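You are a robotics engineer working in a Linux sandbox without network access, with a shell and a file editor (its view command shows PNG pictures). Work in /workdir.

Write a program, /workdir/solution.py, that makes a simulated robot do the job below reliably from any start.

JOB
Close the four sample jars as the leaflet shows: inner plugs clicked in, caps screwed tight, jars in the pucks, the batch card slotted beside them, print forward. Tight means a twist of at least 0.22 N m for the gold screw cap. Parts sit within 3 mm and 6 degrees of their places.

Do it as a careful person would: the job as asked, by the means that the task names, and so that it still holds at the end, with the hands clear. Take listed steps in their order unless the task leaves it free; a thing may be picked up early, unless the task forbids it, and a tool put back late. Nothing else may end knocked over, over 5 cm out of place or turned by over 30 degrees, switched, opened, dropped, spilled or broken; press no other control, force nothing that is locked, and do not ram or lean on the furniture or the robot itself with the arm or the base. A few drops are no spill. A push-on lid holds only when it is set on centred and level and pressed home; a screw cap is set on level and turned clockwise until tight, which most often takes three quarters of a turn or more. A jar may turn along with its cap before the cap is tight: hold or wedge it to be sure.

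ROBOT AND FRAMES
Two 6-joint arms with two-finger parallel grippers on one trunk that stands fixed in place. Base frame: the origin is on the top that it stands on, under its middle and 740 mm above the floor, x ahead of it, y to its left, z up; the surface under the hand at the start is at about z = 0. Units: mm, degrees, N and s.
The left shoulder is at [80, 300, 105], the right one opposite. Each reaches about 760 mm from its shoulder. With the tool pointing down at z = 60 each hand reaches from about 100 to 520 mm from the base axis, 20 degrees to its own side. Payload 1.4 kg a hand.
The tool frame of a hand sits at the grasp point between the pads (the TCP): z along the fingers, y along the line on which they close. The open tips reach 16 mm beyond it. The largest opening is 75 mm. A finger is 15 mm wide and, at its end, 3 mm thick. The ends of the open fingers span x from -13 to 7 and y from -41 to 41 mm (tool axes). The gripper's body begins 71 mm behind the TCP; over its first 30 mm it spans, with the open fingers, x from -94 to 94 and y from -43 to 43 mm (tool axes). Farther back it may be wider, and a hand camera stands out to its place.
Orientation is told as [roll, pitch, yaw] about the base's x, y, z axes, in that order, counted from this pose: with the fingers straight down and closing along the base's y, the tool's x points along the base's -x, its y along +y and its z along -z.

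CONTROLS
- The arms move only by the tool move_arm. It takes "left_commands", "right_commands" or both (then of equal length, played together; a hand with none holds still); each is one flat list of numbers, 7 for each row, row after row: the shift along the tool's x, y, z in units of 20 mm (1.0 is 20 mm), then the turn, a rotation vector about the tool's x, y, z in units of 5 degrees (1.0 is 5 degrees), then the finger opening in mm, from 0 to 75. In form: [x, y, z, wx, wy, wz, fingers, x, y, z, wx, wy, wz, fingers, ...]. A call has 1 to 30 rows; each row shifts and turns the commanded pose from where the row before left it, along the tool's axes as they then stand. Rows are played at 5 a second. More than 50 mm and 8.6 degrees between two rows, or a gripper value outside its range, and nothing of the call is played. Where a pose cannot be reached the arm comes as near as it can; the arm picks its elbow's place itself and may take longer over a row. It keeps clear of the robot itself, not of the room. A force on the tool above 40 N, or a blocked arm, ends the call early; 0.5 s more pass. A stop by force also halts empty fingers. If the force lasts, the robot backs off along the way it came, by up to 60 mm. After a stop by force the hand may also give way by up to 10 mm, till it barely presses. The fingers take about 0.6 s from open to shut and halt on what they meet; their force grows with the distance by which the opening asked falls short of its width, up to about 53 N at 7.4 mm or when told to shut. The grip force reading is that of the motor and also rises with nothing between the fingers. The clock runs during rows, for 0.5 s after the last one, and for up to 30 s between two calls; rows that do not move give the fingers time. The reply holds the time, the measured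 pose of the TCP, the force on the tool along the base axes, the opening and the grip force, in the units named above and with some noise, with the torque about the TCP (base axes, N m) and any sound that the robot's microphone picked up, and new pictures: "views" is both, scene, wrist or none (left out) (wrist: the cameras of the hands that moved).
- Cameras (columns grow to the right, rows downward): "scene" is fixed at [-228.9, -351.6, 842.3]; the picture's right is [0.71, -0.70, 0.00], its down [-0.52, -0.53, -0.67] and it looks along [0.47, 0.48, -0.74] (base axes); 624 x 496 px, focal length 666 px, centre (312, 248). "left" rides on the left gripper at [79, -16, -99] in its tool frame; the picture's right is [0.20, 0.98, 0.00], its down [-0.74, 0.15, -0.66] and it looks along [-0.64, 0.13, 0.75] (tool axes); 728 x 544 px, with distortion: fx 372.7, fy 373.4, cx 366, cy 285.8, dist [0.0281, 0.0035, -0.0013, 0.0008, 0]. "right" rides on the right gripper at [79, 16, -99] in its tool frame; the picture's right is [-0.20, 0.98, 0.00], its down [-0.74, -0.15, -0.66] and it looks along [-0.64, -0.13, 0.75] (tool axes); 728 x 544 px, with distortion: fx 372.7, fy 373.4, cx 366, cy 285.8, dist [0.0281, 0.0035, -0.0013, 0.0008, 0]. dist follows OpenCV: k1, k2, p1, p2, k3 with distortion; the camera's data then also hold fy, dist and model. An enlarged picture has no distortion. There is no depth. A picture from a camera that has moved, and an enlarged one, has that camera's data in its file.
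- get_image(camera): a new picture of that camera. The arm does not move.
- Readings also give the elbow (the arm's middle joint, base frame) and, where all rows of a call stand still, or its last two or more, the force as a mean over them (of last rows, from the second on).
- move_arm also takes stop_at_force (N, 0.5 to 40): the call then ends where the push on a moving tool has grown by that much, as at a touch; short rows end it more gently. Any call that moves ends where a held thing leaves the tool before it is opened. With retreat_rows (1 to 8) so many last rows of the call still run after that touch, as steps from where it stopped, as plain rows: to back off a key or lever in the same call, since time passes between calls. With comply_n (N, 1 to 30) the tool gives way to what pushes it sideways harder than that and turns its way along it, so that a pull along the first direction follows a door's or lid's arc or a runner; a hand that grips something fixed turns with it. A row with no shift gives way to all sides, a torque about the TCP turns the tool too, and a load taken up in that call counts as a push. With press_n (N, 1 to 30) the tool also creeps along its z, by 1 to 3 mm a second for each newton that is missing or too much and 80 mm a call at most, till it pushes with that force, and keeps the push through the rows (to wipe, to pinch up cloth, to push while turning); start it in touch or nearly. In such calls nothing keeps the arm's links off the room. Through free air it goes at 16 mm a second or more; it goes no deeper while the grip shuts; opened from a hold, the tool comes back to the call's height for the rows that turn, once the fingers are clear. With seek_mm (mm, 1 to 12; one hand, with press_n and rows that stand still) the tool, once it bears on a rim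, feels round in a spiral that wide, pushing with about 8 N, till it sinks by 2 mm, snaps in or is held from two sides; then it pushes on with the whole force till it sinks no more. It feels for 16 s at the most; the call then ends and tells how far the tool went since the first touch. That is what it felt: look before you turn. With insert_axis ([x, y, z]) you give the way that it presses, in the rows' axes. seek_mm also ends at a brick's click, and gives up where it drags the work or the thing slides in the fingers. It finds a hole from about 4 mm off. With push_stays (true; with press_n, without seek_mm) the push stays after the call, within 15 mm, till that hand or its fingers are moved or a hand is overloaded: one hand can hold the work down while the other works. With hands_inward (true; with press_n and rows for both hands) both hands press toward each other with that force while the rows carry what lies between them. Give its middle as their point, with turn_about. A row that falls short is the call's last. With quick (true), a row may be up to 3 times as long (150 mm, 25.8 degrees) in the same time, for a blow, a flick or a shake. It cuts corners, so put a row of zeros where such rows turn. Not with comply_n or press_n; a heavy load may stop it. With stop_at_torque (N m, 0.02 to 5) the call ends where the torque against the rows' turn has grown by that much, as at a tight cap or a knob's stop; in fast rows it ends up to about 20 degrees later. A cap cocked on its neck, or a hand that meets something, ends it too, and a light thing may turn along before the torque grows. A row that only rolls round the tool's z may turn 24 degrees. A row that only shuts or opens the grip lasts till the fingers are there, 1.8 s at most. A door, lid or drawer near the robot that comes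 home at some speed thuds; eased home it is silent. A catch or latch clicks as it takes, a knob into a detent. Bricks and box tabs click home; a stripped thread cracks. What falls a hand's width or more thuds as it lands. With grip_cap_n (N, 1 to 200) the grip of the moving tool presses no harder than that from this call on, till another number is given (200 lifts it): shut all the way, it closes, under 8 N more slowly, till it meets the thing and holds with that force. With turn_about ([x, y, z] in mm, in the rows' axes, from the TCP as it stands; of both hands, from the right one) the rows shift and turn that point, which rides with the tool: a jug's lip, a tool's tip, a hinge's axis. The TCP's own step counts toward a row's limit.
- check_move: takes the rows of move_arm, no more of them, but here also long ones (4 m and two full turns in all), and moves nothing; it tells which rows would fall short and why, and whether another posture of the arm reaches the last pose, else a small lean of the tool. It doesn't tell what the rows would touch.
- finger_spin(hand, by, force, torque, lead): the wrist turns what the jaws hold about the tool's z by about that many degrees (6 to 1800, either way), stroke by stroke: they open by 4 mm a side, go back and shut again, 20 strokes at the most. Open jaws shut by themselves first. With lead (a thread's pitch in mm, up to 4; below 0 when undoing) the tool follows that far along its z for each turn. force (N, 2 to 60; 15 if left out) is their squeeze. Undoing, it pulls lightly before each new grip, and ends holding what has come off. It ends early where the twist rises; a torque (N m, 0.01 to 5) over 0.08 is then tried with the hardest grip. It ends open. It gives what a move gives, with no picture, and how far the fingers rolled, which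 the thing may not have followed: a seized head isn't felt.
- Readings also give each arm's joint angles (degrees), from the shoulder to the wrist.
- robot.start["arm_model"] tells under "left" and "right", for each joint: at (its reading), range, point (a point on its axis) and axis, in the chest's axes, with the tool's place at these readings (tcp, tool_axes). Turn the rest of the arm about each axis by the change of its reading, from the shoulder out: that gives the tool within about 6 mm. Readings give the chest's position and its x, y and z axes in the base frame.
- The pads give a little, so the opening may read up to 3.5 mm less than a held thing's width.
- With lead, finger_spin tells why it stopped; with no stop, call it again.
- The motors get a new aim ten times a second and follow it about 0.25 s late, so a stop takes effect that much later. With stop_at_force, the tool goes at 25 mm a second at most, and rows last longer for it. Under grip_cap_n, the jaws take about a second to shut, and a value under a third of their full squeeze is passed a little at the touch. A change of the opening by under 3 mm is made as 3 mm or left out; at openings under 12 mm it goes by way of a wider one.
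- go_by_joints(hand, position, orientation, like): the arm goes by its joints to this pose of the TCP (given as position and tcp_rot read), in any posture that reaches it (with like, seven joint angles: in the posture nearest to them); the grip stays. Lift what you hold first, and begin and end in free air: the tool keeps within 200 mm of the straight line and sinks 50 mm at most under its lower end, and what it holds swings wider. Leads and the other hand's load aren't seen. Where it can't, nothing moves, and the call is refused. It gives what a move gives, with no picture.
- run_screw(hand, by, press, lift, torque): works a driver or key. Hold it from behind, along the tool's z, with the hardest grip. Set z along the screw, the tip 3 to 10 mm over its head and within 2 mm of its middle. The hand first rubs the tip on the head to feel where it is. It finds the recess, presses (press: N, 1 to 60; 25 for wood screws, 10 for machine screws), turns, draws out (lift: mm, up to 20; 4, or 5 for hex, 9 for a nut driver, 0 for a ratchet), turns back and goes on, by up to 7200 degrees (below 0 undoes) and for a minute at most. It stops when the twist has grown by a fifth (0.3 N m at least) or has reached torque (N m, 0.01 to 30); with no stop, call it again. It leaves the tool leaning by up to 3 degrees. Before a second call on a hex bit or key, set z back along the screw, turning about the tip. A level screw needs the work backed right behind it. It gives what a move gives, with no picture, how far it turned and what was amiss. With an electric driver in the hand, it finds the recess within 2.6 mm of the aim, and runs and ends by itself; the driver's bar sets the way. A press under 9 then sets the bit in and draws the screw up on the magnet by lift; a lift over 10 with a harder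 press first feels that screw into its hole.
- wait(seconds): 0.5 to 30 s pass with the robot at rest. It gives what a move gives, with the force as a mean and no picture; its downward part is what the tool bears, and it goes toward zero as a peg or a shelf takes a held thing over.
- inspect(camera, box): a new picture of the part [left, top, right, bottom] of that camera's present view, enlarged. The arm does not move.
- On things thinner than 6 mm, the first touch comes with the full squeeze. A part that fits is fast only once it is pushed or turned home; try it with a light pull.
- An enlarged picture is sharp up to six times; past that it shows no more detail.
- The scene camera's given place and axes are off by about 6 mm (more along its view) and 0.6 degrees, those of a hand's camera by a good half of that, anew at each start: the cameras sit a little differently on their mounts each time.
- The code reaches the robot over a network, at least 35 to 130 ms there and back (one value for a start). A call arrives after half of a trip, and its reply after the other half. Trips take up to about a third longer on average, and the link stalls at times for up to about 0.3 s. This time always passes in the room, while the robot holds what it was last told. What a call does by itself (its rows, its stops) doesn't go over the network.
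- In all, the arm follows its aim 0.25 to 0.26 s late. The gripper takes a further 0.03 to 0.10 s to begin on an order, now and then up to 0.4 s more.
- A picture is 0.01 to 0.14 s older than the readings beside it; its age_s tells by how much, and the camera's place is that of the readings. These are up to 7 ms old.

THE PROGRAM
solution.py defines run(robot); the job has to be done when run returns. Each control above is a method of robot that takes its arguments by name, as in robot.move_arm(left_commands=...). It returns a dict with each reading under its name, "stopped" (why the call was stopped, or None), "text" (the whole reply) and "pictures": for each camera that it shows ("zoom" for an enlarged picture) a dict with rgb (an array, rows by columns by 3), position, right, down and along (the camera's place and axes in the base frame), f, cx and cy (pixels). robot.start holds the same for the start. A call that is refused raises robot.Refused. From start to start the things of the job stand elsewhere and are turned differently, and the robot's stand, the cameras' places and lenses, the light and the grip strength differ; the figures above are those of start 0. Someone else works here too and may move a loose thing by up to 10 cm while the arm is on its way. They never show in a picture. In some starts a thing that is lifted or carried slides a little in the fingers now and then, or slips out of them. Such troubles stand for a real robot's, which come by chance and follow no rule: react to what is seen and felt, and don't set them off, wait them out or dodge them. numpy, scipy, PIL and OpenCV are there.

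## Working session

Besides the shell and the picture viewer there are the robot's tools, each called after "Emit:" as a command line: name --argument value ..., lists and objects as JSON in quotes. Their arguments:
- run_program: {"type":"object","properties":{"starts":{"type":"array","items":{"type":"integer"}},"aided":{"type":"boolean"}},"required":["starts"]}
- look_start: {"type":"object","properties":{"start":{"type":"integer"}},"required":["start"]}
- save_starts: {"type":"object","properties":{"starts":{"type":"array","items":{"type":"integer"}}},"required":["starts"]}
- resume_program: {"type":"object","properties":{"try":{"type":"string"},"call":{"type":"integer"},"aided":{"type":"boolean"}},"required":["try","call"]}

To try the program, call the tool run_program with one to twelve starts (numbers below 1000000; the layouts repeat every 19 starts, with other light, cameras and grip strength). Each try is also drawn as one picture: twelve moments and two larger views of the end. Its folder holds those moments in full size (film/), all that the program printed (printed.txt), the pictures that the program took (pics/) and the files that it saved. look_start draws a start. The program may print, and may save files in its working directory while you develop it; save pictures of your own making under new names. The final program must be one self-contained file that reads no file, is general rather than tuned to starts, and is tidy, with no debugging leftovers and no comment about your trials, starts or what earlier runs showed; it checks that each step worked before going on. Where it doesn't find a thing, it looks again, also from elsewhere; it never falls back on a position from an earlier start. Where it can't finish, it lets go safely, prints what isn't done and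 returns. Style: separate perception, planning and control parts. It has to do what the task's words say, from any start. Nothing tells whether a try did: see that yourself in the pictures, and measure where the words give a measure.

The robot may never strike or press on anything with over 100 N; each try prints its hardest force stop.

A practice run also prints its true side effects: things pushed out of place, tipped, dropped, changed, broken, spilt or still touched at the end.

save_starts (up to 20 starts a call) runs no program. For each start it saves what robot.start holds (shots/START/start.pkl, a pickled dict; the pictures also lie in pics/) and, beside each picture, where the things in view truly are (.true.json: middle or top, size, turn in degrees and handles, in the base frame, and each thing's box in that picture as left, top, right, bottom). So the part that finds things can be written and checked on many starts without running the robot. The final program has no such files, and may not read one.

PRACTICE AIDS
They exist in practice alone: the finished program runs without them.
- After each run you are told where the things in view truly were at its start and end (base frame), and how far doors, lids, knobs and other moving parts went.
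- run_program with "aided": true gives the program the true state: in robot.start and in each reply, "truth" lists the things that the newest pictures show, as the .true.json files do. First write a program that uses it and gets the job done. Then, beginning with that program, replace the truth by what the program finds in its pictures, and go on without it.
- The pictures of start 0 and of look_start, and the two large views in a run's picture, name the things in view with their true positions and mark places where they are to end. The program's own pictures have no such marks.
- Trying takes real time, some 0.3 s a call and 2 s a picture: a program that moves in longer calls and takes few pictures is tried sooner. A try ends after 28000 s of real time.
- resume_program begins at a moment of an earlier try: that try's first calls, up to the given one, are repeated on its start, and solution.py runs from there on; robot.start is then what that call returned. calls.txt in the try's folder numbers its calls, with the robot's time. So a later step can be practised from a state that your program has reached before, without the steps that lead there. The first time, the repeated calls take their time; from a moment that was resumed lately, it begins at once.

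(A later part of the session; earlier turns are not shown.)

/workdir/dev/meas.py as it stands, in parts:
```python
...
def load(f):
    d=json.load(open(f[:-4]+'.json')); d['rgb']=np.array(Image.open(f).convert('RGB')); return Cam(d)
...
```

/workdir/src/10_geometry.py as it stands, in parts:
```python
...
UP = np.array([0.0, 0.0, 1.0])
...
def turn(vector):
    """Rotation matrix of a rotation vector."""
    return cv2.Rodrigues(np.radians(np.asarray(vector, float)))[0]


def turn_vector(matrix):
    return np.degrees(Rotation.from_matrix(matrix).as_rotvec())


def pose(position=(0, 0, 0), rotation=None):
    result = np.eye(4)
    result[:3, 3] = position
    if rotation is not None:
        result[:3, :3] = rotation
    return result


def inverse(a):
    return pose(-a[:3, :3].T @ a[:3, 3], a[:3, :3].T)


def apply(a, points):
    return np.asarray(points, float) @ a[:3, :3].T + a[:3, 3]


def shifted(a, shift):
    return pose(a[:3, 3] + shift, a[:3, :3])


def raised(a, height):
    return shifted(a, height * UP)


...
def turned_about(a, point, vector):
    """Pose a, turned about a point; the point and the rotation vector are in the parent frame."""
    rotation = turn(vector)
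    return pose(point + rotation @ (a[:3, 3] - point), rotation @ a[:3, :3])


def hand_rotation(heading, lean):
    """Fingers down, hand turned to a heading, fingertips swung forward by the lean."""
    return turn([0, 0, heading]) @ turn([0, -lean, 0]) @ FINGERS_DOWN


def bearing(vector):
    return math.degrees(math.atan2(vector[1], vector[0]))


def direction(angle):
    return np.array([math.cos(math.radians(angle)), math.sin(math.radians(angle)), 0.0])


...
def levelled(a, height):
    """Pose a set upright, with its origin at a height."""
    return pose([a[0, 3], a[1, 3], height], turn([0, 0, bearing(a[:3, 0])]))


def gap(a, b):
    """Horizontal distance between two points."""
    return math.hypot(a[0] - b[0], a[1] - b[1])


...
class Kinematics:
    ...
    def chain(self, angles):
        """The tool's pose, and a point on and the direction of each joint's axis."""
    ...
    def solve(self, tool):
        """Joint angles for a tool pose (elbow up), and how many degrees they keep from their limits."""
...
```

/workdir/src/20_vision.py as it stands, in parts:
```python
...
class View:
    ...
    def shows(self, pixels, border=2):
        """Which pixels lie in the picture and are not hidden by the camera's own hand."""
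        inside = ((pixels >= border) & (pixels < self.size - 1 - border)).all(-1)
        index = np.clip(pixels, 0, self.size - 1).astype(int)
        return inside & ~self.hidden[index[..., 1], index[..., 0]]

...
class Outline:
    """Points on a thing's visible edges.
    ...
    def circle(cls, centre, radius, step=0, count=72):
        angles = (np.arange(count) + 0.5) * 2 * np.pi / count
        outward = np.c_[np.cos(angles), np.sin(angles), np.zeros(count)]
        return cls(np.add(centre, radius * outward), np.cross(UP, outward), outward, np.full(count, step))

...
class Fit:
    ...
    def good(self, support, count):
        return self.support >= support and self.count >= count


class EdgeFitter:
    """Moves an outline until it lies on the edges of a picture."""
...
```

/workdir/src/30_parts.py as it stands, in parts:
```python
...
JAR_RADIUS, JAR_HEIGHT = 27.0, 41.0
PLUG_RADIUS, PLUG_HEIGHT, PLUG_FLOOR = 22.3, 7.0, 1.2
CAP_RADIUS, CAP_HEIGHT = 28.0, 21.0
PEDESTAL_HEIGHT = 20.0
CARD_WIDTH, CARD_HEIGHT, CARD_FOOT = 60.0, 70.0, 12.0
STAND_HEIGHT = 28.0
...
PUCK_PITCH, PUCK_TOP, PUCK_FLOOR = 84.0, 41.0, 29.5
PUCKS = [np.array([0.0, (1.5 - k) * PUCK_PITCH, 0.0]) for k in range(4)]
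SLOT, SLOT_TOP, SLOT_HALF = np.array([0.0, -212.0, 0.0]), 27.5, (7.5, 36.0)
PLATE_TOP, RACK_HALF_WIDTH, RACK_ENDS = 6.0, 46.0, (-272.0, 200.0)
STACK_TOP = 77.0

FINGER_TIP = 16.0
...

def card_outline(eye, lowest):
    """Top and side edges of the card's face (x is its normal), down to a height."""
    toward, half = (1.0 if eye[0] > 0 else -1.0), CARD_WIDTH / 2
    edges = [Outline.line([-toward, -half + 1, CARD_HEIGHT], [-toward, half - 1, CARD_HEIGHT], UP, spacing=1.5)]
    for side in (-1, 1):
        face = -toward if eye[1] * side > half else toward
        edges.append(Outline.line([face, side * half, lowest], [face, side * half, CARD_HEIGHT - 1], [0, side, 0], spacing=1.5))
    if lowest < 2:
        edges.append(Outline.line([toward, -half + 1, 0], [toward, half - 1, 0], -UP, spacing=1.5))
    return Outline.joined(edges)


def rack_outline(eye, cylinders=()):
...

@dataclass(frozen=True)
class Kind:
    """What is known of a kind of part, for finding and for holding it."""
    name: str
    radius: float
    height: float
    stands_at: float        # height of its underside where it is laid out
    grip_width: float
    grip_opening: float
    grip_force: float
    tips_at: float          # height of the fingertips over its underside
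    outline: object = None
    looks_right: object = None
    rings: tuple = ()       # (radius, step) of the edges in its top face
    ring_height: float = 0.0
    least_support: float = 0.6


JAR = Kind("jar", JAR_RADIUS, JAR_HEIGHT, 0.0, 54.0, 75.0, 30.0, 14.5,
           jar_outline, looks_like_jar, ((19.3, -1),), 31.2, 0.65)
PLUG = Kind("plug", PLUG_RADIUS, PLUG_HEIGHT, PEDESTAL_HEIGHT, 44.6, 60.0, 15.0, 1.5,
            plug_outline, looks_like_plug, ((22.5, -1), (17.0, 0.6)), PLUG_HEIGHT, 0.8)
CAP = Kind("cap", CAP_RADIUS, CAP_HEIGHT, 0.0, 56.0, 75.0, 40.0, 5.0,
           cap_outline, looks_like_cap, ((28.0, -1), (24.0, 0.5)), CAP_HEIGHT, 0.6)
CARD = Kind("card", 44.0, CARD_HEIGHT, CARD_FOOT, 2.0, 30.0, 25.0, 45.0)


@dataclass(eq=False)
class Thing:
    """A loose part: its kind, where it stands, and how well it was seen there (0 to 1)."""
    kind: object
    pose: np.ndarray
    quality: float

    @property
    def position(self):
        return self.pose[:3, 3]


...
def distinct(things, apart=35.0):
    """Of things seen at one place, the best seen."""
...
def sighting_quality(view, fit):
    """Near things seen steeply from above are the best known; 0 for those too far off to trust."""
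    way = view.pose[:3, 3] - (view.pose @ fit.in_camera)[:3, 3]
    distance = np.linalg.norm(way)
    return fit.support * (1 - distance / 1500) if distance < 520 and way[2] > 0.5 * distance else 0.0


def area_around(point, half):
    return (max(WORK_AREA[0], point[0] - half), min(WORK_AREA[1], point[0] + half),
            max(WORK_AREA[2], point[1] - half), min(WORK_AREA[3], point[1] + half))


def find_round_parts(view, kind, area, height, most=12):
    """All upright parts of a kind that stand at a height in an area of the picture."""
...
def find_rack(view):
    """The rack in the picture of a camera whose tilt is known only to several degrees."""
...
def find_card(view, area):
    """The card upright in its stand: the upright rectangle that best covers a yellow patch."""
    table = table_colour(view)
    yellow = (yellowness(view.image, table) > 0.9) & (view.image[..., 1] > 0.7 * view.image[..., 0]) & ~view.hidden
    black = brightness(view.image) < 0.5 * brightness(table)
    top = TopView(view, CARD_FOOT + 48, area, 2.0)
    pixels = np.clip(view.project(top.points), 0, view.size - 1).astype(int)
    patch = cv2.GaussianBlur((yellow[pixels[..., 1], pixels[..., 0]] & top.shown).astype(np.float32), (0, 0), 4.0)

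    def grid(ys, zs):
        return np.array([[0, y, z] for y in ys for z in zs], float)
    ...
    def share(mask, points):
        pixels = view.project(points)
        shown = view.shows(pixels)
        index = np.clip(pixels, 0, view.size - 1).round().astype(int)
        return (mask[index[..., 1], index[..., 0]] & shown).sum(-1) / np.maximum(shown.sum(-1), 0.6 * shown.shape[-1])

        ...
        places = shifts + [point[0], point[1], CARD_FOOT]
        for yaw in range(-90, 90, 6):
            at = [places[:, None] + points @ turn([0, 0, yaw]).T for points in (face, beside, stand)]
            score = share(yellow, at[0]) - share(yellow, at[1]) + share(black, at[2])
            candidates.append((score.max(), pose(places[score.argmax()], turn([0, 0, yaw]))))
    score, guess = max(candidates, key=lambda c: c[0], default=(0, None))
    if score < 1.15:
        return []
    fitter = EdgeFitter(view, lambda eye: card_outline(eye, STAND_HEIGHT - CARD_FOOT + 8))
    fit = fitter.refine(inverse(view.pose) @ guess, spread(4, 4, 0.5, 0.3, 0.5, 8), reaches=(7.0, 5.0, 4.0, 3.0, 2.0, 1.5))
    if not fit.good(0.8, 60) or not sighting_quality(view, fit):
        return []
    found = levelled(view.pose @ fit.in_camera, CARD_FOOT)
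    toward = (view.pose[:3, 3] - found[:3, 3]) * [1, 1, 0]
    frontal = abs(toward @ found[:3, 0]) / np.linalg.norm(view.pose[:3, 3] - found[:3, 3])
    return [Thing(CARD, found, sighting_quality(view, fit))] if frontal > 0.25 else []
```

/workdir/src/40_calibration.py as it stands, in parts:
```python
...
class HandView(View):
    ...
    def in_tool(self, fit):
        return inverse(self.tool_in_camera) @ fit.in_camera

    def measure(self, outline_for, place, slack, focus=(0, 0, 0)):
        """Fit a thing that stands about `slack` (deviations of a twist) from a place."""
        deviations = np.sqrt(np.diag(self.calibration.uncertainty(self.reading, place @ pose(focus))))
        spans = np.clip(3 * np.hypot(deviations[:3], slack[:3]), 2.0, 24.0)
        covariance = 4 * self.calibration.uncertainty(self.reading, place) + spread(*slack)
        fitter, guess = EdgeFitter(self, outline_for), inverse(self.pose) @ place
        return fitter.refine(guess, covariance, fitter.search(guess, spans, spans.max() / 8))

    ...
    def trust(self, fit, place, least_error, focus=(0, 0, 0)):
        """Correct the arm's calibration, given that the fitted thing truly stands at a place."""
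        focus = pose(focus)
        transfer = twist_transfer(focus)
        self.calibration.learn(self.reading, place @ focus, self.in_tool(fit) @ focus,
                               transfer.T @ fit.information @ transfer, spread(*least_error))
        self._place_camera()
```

```bash
cd /workdir
cp -r src src_old1
python3 - <<'E'
import re
p='src/30_parts.py'; s=open(p).read()
s=s.replace('''PLATE_TOP, RACK_HALF_WIDTH, RACK_ENDS = 6.0, 46.0, (-272.0, 200.0)
STACK_TOP = 77.0
''','''PLATE_TOP, RACK_HALF_WIDTH, RACK_ENDS = 6.0, 46.0, (-272.0, 200.0)
STACK_TOP = 80.0
''')
s=s.replace('def card_outline(eye, lowest):','def card_outline(eye, lowest=24.0):')
a=s.index('@dataclass(frozen=True)\nclass Kind'); b=s.index('@dataclass(eq=False)\nclass Thing')
s=s[:a]+'''@dataclass(frozen=True)
class Kind:
    """What is known of a kind of part. Heights in a room are those of the part's underside."""
    name: str
    count: int
    radius: float
    height: float
    stands_at: float        # where it is laid out
    seat: float             # where it ends up in the rack
    entry: float            # how far over its seat it may first touch
    proud: float            # how far over its seat it may rest when just set down
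    grip_width: float
    grip_opening: float
    grip_force: float
    tips_at: float          # height of the fingertips over its underside
    outline: object
    least_support: float
    looks_right: object = None
    rings: tuple = ()       # (radius, step) of the edges in its top face
    ring_height: float = 0.0


JAR = Kind("jar", 4, JAR_RADIUS, JAR_HEIGHT, stands_at=0.0, seat=PUCK_FLOOR, entry=12.0, proud=3.0,
           grip_width=54.0, grip_opening=75.0, grip_force=30.0, tips_at=14.5, outline=jar_outline,
           least_support=0.65, looks_right=looks_like_jar, rings=((19.3, -1),), ring_height=31.2)
PLUG = Kind("plug", 4, PLUG_RADIUS, PLUG_HEIGHT, stands_at=PEDESTAL_HEIGHT, seat=66.4, entry=4.5, proud=4.0,
            grip_width=44.6, grip_opening=60.0, grip_force=15.0, tips_at=1.5, outline=plug_outline,
            least_support=0.8, looks_right=looks_like_plug, rings=((22.5, -1), (17.0, 0.6)), ring_height=PLUG_HEIGHT)
CAP = Kind("cap", 4, CAP_RADIUS, CAP_HEIGHT, stands_at=0.0, seat=57.0, entry=17.0, proud=5.0,
           grip_width=56.0, grip_opening=72.0, grip_force=40.0, tips_at=5.0, outline=cap_outline,
           least_support=0.6, looks_right=looks_like_cap, rings=((28.0, -1), (24.0, 0.5)), ring_height=CAP_HEIGHT)
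CARD = Kind("card", 1, 31.0, CARD_HEIGHT, stands_at=CARD_FOOT, seat=PLATE_TOP, entry=21.5, proud=8.0,
            grip_width=2.0, grip_opening=44.0, grip_force=25.0, tips_at=27.0, outline=card_outline,
            least_support=0.8)
KINDS = (JAR, PLUG, CAP, CARD)


'''+s[b:]
s=s.replace("Heights in a room are those of the part's underside.","Heights over the table are those of its underside.")
s=s.replace('''    fitter = EdgeFitter(view, lambda eye: card_outline(eye, STAND_HEIGHT - CARD_FOOT + 8))
''','''    fitter = EdgeFitter(view, card_outline)
''')
s=s.replace('''    toward = (view.pose[:3, 3] - found[:3, 3]) * [1, 1, 0]
    frontal = abs(toward @ found[:3, 0]) / np.linalg.norm(view.pose[:3, 3] - found[:3, 3])
    return [Thing(CARD, found, sighting_quality(view, fit))] if frontal > 0.25 else []
''','''    eye = apply(inverse(found), view.pose[:3, 3])
    if abs(eye[0]) < 0.25 * np.linalg.norm(eye):
        return []
    printed = share(~yellow & ~view.hidden, apply(found, grid(range(-16, 17, 2), (26, 28, 30)))) > 0.3
    if printed != (eye[0] < 0):
        found = found @ pose(rotation=turn([0, 0, 180]))
    return [Thing(CARD, found, sighting_quality(view, fit))]
''')
s=s.replace('''    """The card upright in its stand: the upright rectangle that best covers a yellow patch."""''','''    """The card in its stand: the upright rectangle that best covers a yellow patch.

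    Its x axis points from the face that bears the white bar code label to the plain one.
    """''')
open(p,'w').write(s)
E
cat > src/50_scene.py <<'E'


# ------------------------------------------------------------ what is where

# What a fit cannot tell of a thing's pose. A loose thing may stand anywhere, but stands upright.
RACK_ERROR = (0.15, 0.15, 0.25, 0.1, 0.1, 0.05)
STANDING_ERROR = (1e3, 1e3, 0.6, 0.8, 0.8, 1e3)
CARD_ERROR = (1e3, 1e3, 0.8, 2.0, 1e3, 1e3)


def cylinders_around(kind, part):
    """Upright cylinders (x, y, radius, top) that hold a part."""
    top = part[2, 3] + kind.height
    if kind is CARD:
        return [(*apply(part, [0, y, 0])[:2], 5.0, top) for y in range(-27, 28, 6)]
    return [(*part[:2, 3], kind.radius, top)]


def cylinders_under(kind, part):
    """The same for what a part is laid out on: the card's stand, a plug's corner of its board."""
    if kind is CARD:
        return [(*apply(part, [0, y, 0])[:2], 25.0, STAND_HEIGHT) for y in (-24, 0, 24)]
    return [(*part[:2, 3], 47.0, PEDESTAL_HEIGHT)] if part[2, 3] == PEDESTAL_HEIGHT else []


class Scene:
    """The rack, what has been put into it, and the loose things around it."""

    def __init__(self):
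        self.rack = None
        self.things = []
        self.seated = []        # (kind, index of its place in the rack)
        self.emptied = []       # cylinders around the stands that parts were taken from

    def of_kind(self, kind):
        return [thing for thing in self.things if thing.kind is kind]

    def unaccounted(self, kind):
        return kind.count - len(self.of_kind(kind)) - sum(each is kind for each, _ in self.seated)

    def seat(self, kind, index):
        """Where a part belongs; the card's print then faces the rack's front."""
        return self.rack @ pose((SLOT if kind is CARD else PUCKS[index]) + kind.seat * UP)

    def on_rack(self, point, border=0.0):
        x, y, _ = apply(inverse(self.rack), point)
        return abs(x) < RACK_HALF_WIDTH + border and RACK_ENDS[0] - border < y < RACK_ENDS[1] + border

    def obstacles(self, but=None):
        """Upright cylinders (x, y, radius, top) around everything, except what stands at one place."""
        groups = [(thing.position, cylinders_around(thing.kind, thing.pose) + cylinders_under(thing.kind, thing.pose))
                  for thing in self.things]
        groups += [(self.seat(*each)[:3, 3], cylinders_around(each[0], raised(self.seat(*each), 2.0))) for each in self.seated]
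        groups += [(cylinder[:2], [cylinder]) for cylinder in self.emptied]
        if self.rack is not None:
            groups += [(centre, [(*centre[:2], 44.0, PUCK_TOP)]) for centre in apply(self.rack, PUCKS)]
            block = apply(self.rack, [SLOT + [0, y, 0] for y in range(-28, 29, 14)])
            groups.append((block[2], [(x, y, 10.0, SLOT_TOP) for x, y, _ in block]))
        kept = [cylinder for centre, group in groups if but is None or gap(centre, but) > 20.0 for cylinder in group]
        return np.array(kept).reshape(-1, 4)

    # ---- the rack as the landmark of both hands

    def acquire(self, view):
        """Search the whole picture for the rack; its first sighting fixes the world's frame."""
        fit = find_rack(view)
        if fit and self.rack is None:
            seen = view.pose @ fit.in_camera
            upright = turn_vector(levelled(seen, 0.0)[:3, :3] @ seen[:3, :3].T)
            self.rack = levelled(turned_about(seen, view.tool[:3, 3], upright), 0.0)
        if fit:
            view.trust(fit, self.rack, RACK_ERROR)
        return fit is not None

    def locate(self, view, in_the_way=()):
        """Correct an arm's calibration by the part of the rack that its camera sees."""
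        cylinders = [(*PUCKS[index][:2], CAP_RADIUS + 1, PUCK_FLOOR + 1, kind.seat + kind.height + 2)
                     for kind, index in self.seated if kind is not CARD]
        for thing in [*self.things, *in_the_way]:
            part = inverse(self.rack) @ thing.pose
            cylinders += [(x, y, radius + 2, part[2, 3] - 2, top + 2) for x, y, radius, top in cylinders_around(thing.kind, part)]
        middle = apply(inverse(self.rack), view.tool[:3, 3])
        focus = min(PUCKS + [SLOT], key=lambda place: gap(place, middle)) + PUCK_TOP * UP
        fit = view.measure(lambda eye: rack_outline(eye, cylinders), self.rack, (0.5, 0.5, 0.5, 0.2, 0.2, 0.2), focus)
        if fit.good(0.65, 90):
            view.trust(fit, self.rack, RACK_ERROR, focus)
        return fit.good(0.65, 90)

    # ---- loose things

    def take_in(self, view):
        """Note the loose things that a picture shows."""
        area, seen = area_around(view.pose[:3, 3], 450.0), []
        for kind in KINDS:
            if sum(each is kind for each, _ in self.seated) == kind.count:
                continue
            if kind is CARD:
                seen += find_card(view, area)
            else:
                seen += [thing for height in {kind.stands_at, 0.0} for thing in find_round_parts(view, kind, area, height)]
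        self.things = distinct(self.things + [thing for thing in seen if not self.on_rack(thing.position)])

    def confirm(self, view, thing):
        """Measure a thing from close by; tells whether it is still about where it was."""
        card = thing.kind is CARD
        fit = view.measure(thing.kind.outline, thing.pose, (3, 3, 0.3, 0.2, 1.5, 4) if card else (3, 3, 0.3, 0.2, 0.2, 0.01))
        if not fit.good(thing.kind.least_support - 0.1, 30):
            return False
        height = thing.position[2]
        view.trust(fit, levelled(view.pose @ fit.in_camera, height), CARD_ERROR if card else STANDING_ERROR)
        thing.pose = levelled(view.pose @ fit.in_camera, height)
        return True

    def measure_seated(self, view, kind, index):
        """The pose of the part that lies at a place in the rack, or None if none shows there."""
        fit = view.measure(kind.outline, self.seat(kind, index), (2, 2, 2.5, 3, 3, 2 if kind is CARD else 0.01))
        return view.pose @ fit.in_camera if fit.good(kind.least_support - 0.1, 30) else None

    def take_away(self, thing):
        self.things.remove(thing)
        self.emptied += cylinders_under(thing.kind, thing.pose)
E
cat > src/60_planning.py <<'E'


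# =============================================================================
# Planning: where a hand can be, how it gets there, and which hand does what
# =============================================================================

WIDEST = 75.0
TRAVEL_HEIGHT = 125.0       # of an empty hand
CARRY_HEIGHT = 55.0         # of a carried part's underside
HOVER = 6.0                 # between a part and what it is about to meet
LEAST_MARGIN = 3.0          # degrees that the joints keep from their limits
NEAR_BODY = 230.0           # nearer to an arm's foot or the trunk, the robot has to approve a pose
GOOD_MERIT = 10.0
TIP_CORNERS = np.array([[6.0, 0.0, 17.0], [-10.0, 0.0, 17.0]])
LEANS = (12, 5, 19, 26, -2, 33, -10, -20, -30, 40)

# Bearing toward the other arm, distance from the arm's foot, height, further turn of the hand, lean.
LOOKOUTS = [(20, 250, 230, 0, 22), (55, 250, 230, 0, 22), (80, 200, 170, 0, 8), (45, 190, 150, 0, 1),
            (0, 190, 150, 70, 1), (-30, 190, 150, 70, 1), (-35, 220, 190, 0, 11), (-15, 250, 230, 0, 22)]
RESTING = (-45, 200, 170, 0, 10)


def lookout_pose(arm, lookout, aside=0.0):
    inward = -np.sign(arm.foot[1])
    angle, distance, height, further, lean = lookout
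    return pose(arm.foot + distance * direction(inward * (angle + aside)) + height * UP,
                hand_rotation(inward * (angle + aside + further), lean))


def viewpoint(arm, target, standoff, further=0.0, least_lean=0.0):
    """A reachable pose from which the fingers point at a target, which their camera then sees freely."""
    heading = bearing(target - arm.foot) + further
    for lean in np.arange(least_lean, 70.0, 2.0):
        rotation = hand_rotation(heading, lean)
        tool = pose(target - standoff * rotation[:, 2], rotation)
        tool = raised(tool, max(0.0, TRAVEL_HEIGHT - tool[2, 3]))
        if arm.margin(tool) > 2 * LEAST_MARGIN:
            return tool
    return None


def leaned_into_reach(arm, tool, axis=None, pivot=None):
    """The pose with the fingertips swung outward by as little as brings it into reach, and that angle."""
    across = np.cross(direction(bearing(tool[:3, 3] - arm.foot)), UP)
    axis = across if axis is None else axis * np.sign(axis @ across)
    for angle in np.arange(0.0, 40.0, 1.5):
        leaned = turned_about(tool, tool[:3, 3] if pivot is None else pivot, angle * axis)
        if arm.margin(leaned) > LEAST_MARGIN:
            return leaned, angle
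    return tool, math.inf


def hand_points(opening):
    """Points on the outside of the fingers, the gripper's body and its camera, in the tool's frame."""
    fingers = []
    for z in np.linspace(FINGER_TIP, -72, 12):
        back, front, thickness = (np.interp(-z, [-16, 12, 42, 72], values)
                                  for values in ([7, 7, 8, 8], [-13, -31, -52, -60], [3.5, 7.5, 23, 30]))
        for x, y in ((back, thickness), ((back + front) / 2, thickness / 2), (front, 2.0)):
            fingers += [(x, side * (opening / 2 + y), z) for side in (-1, 1)]
    body = list(itertools.product(range(-94, 95, 47), (-43, -21, 0, 21, 43), [-71]))
    camera = list(itertools.product([102], (-38, 0, 38), (-90, -120)))
    return np.array(fingers + body + camera)


def underside_points(kind):
    if kind is CARD:
        return np.array([[0.0, y, 0.0] for y in range(-30, 31, 10)])
    return Outline.circle([0, 0, 0], kind.radius, count=12).points


def clearance(points, cylinders):
    """The least distance of points from upright cylinders (x, y, radius, top)."""
    beside = np.linalg.norm(points[:, None, :2] - cylinders[:, :2], axis=2) - cylinders[:, 2]
    return np.maximum(beside, points[:, None, 2] - cylinders[:, 3]).min(initial=math.inf)


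def room_for(tool, points, obstacles):
    """How far the hand keeps from obstacles, and its body from the table."""
    placed = apply(tool, points)
    return min(clearance(placed, obstacles), placed[points[:, 2] < -70, 2].min() - 5.0)


def route(arm, scene, goal):
    """Poses that lead straight up, across by the joints at a height that clears everything, and down."""
    points, lowest = hand_points(WIDEST), TRAVEL_HEIGHT
    if arm.load:
        points = np.r_[points, apply(arm.load.in_tool, underside_points(arm.load.kind))]
        lowest = CARRY_HEIGHT - (goal[:3, :3] @ arm.load.in_tool[:3, 3])[2]
    ends, obstacles = (arm.tool, goal), scene.obstacles()

    def lifted(tool, height):
        return leaned_into_reach(arm, raised(tool, height - tool[2, 3]))[0] if height > tool[2, 3] + 1 else tool
    for height in np.arange(lowest, lowest + 91.0, 15.0):
        first, last = (arm.kinematics.solve(lifted(end, height))[0] for end in ends)
        count = max(1, math.ceil(np.abs((last - first) / [3.5, 3.5, 4.5, 7, 7, 7]).max()))
        across = [arm.kinematics.chain(angles)[0] for angles in np.linspace(first, last, count + 1)]
        across = [raised(tool, max(0.0, height - tool[2, 3])) for tool in across]
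        if all(clearance(apply(tool, points), obstacles) > 11.0 for tool in across):
            break
    up, down = ([lifted(end, z) for z in np.arange(end[2, 3] + 25.0, height - 10.0, 25.0)] for end in ends)
    return up + [leaned_into_reach(arm, tool)[0] for tool in across] + down[::-1] + [goal]


def grip_in_part(kind, lean):
    """The tool's pose in the frame of an upright part, with the part's axis through the pads."""
    rotation = hand_rotation(0.0, lean)
    lowest = min((rotation @ corner)[2] for corner in TIP_CORNERS)
    return pose([-(rotation @ [-1.0, 0, 12.0])[0], 0.0, kind.tips_at - lowest], rotation)


def spun(part, angle):
    """A part turned anticlockwise about its own axis."""
    return part @ pose(rotation=turn([0, 0, angle]))


@dataclass
class Stance:
    """A hand at a part: the part's pose, turned to suit the hand, and the tool's pose in the part's frame."""
    merit: float
    part: np.ndarray
    grip: np.ndarray

    def tool(self, height=0.0, clockwise=0.0):
        return raised(spun(self.part, -clockwise), height) @ self.grip


def best_stance(arm, scene, part, grip, opening, hover, stroke=0.0, least_margin=LEAST_MARGIN):
    """The best heading of a hand at a round part, with room for a clockwise stroke; None if none will do."""
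    stances, obstacles, points = [], scene.obstacles(but=part[:3, 3]), hand_points(opening)
    outward = bearing(part[:3, 3] - arm.foot) - bearing(part[:3, 0]) + stroke / 2
    angles = np.linspace(0.0, stroke, 1 + math.ceil(stroke / 30.0))
    if max(arm.margin(spun(part, outward + further) @ grip) for further in (-70, 0, 70)) < -20.0:
        return None
    for further in range(-90, 91, 15):
        stance = Stance(0.0, spun(part, outward + further), grip)
        margin = min(arm.margin(tool) for tool in [stance.tool(hover)] + [stance.tool(0.0, angle) for angle in angles])
        room = min(room_for(stance.tool(0.0, angle), points, obstacles) for angle in angles)
        stance.merit = min(room, 10.0) + 0.5 * min(margin, 8.0) - 0.03 * abs(further)
        stances += [stance] * bool(margin > least_margin and room > 1.0)
    stances.sort(key=lambda stance: -stance.merit)
    if min(gap(part[:3, 3], arm.foot), gap(part[:3, 3], (0, 0))) > NEAR_BODY:
        return next(iter(stances), None)
    inward = -6.0 * direction(bearing(part[:3, 3] - arm.foot))
    return next((stance for stance in stances if arm.could_follow(
        route(arm, scene, stance.tool(hover)) + [stance.tool(), shifted(stance.tool(), inward)])), None)


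def finger_hover(kind):
    """How far over its grip the open hand is clear of a part."""
    return kind.height - kind.tips_at + HOVER


@dataclass
class Transfer:
    """One hand taking a thing from where it stands to a place."""
    merit: float
    arm: object
    thing: Thing
    stance: Stance
    place: np.ndarray


def direct_transfer(arm, scene, thing, place):
    """The best way for one arm to take a round thing to a place, or None."""
    kind, best = thing.kind, None
    for lean in LEANS:
        grip = grip_in_part(kind, lean)
        target = best_stance(arm, scene, place, grip, kind.grip_opening, kind.entry + 2 * HOVER)
        source = target and best_stance(arm, scene, thing.pose, grip, kind.grip_opening, finger_hover(kind))
        if source:
            merit = min(source.merit, target.merit) - 0.08 * abs(lean - LEANS[0])
            if best is None or merit > best.merit:
                best = Transfer(merit, arm, thing, source, place)
            if merit > GOOD_MERIT:
                break
    return best


def free_spots(scene, kind, cost, but=None):
    """Places on the bare table in front of the rack with room all round, the cheapest first."""
    obstacles = scene.obstacles(but)
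    spots = [np.array([x, y, 0.0]) for x in range(170, 400, 20) for y in range(-400, 620, 20)]
    spots = [spot for spot in spots if clearance(spot[None], obstacles) > kind.radius + 30.0
             and not scene.on_rack(spot, kind.radius + 15.0)]
    return [pose(spot) for spot in sorted(spots, key=cost)]


def plan_transfer(arms, scene, kind, place):
    """How to get a thing of a kind to a place; where no hand reaches both, the leg to a spot that will do."""
    def stretch(arm, *points):
        return sum(abs(gap(point, arm.foot) - 250.0) ** 2 for point in points)
    pairs = sorted(itertools.product(arms, scene.of_kind(kind)),
                   key=lambda pair: stretch(pair[0], pair[1].position, place[:3, 3]))
    direct = []
    for arm, thing in pairs:
        transfer = direct_transfer(arm, scene, thing, place)
        if transfer and transfer.merit > GOOD_MERIT - 2.0:
            return transfer
        direct += [transfer] * bool(transfer)
    if direct:
        return max(direct, key=lambda transfer: transfer.merit)
    taker = min(arms, key=lambda arm: gap(place[:3, 3], arm.foot))
    for arm, thing in sorted(pairs, key=lambda pair: stretch(pair[0], pair[1].position)):
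        spots = free_spots(scene, kind, lambda spot: stretch(arm, spot) + stretch(taker, spot))
        for spot in spots[:12:4]:
            transfer = direct_transfer(arm, scene, thing, spot)
            if transfer:
                return transfer
    return None


def card_path(arm, stance, heights, about_underside=False):
    """Poses at heights over a stance at the card, leaning out of the card's plane only as far as reach needs."""
    return [leaned_into_reach(arm, stance.tool(height), stance.part[:3, 1],
                              raised(stance.part, height)[:3, 3] if about_underside else None) for height in heights]


def plan_card_transfer(arms, scene, card, slot):
    """The grip on the card's faces with which one hand reaches both its stand and the slot best, or None."""
    ways = []
    for arm, heading, lean in itertools.product(arms, (90, -90), range(-20, 61, 10)):
        rotation = turn([0, 0, heading])
        for along, higher in ((0, 0), (-12, 0), (12, 0), (0, 15)):
            grip = pose([0, along, higher], rotation) @ grip_in_part(CARD, lean)
            source, target = Stance(0.0, card.pose, grip), Stance(0.0, slot, grip)
            if min(arm.margin(turned_about(s.tool(), s.part[:3, 3], 12 * np.cross(direction(bearing(s.part[:3, 3] - arm.foot)), UP)))
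                   for s in (source, target)) < 0.0:
                continue
            (taken, pick_lean), = card_path(arm, source, [0.0])
            (_, slot_lean), = card_path(arm, target, [CARD.entry], True)
            room = min(room_for(taken, hand_points(CARD.grip_opening), scene.obstacles(but=card.position)),
                       room_for(target.tool(), hand_points(16.0), scene.obstacles(but=slot[:3, 3])))
            merit = min(room, 10.0) - pick_lean - 2 * slot_lean - 0.05 * abs(lean - 10) - 0.05 * (abs(along) + higher)
            if room > 2.0 and pick_lean < 14.0 and slot_lean < 8.0:
                ways.append(Transfer(merit, arm, card, source, slot))
    return max(ways, key=lambda way: way.merit, default=None)
E
```

```text
(no output)
```

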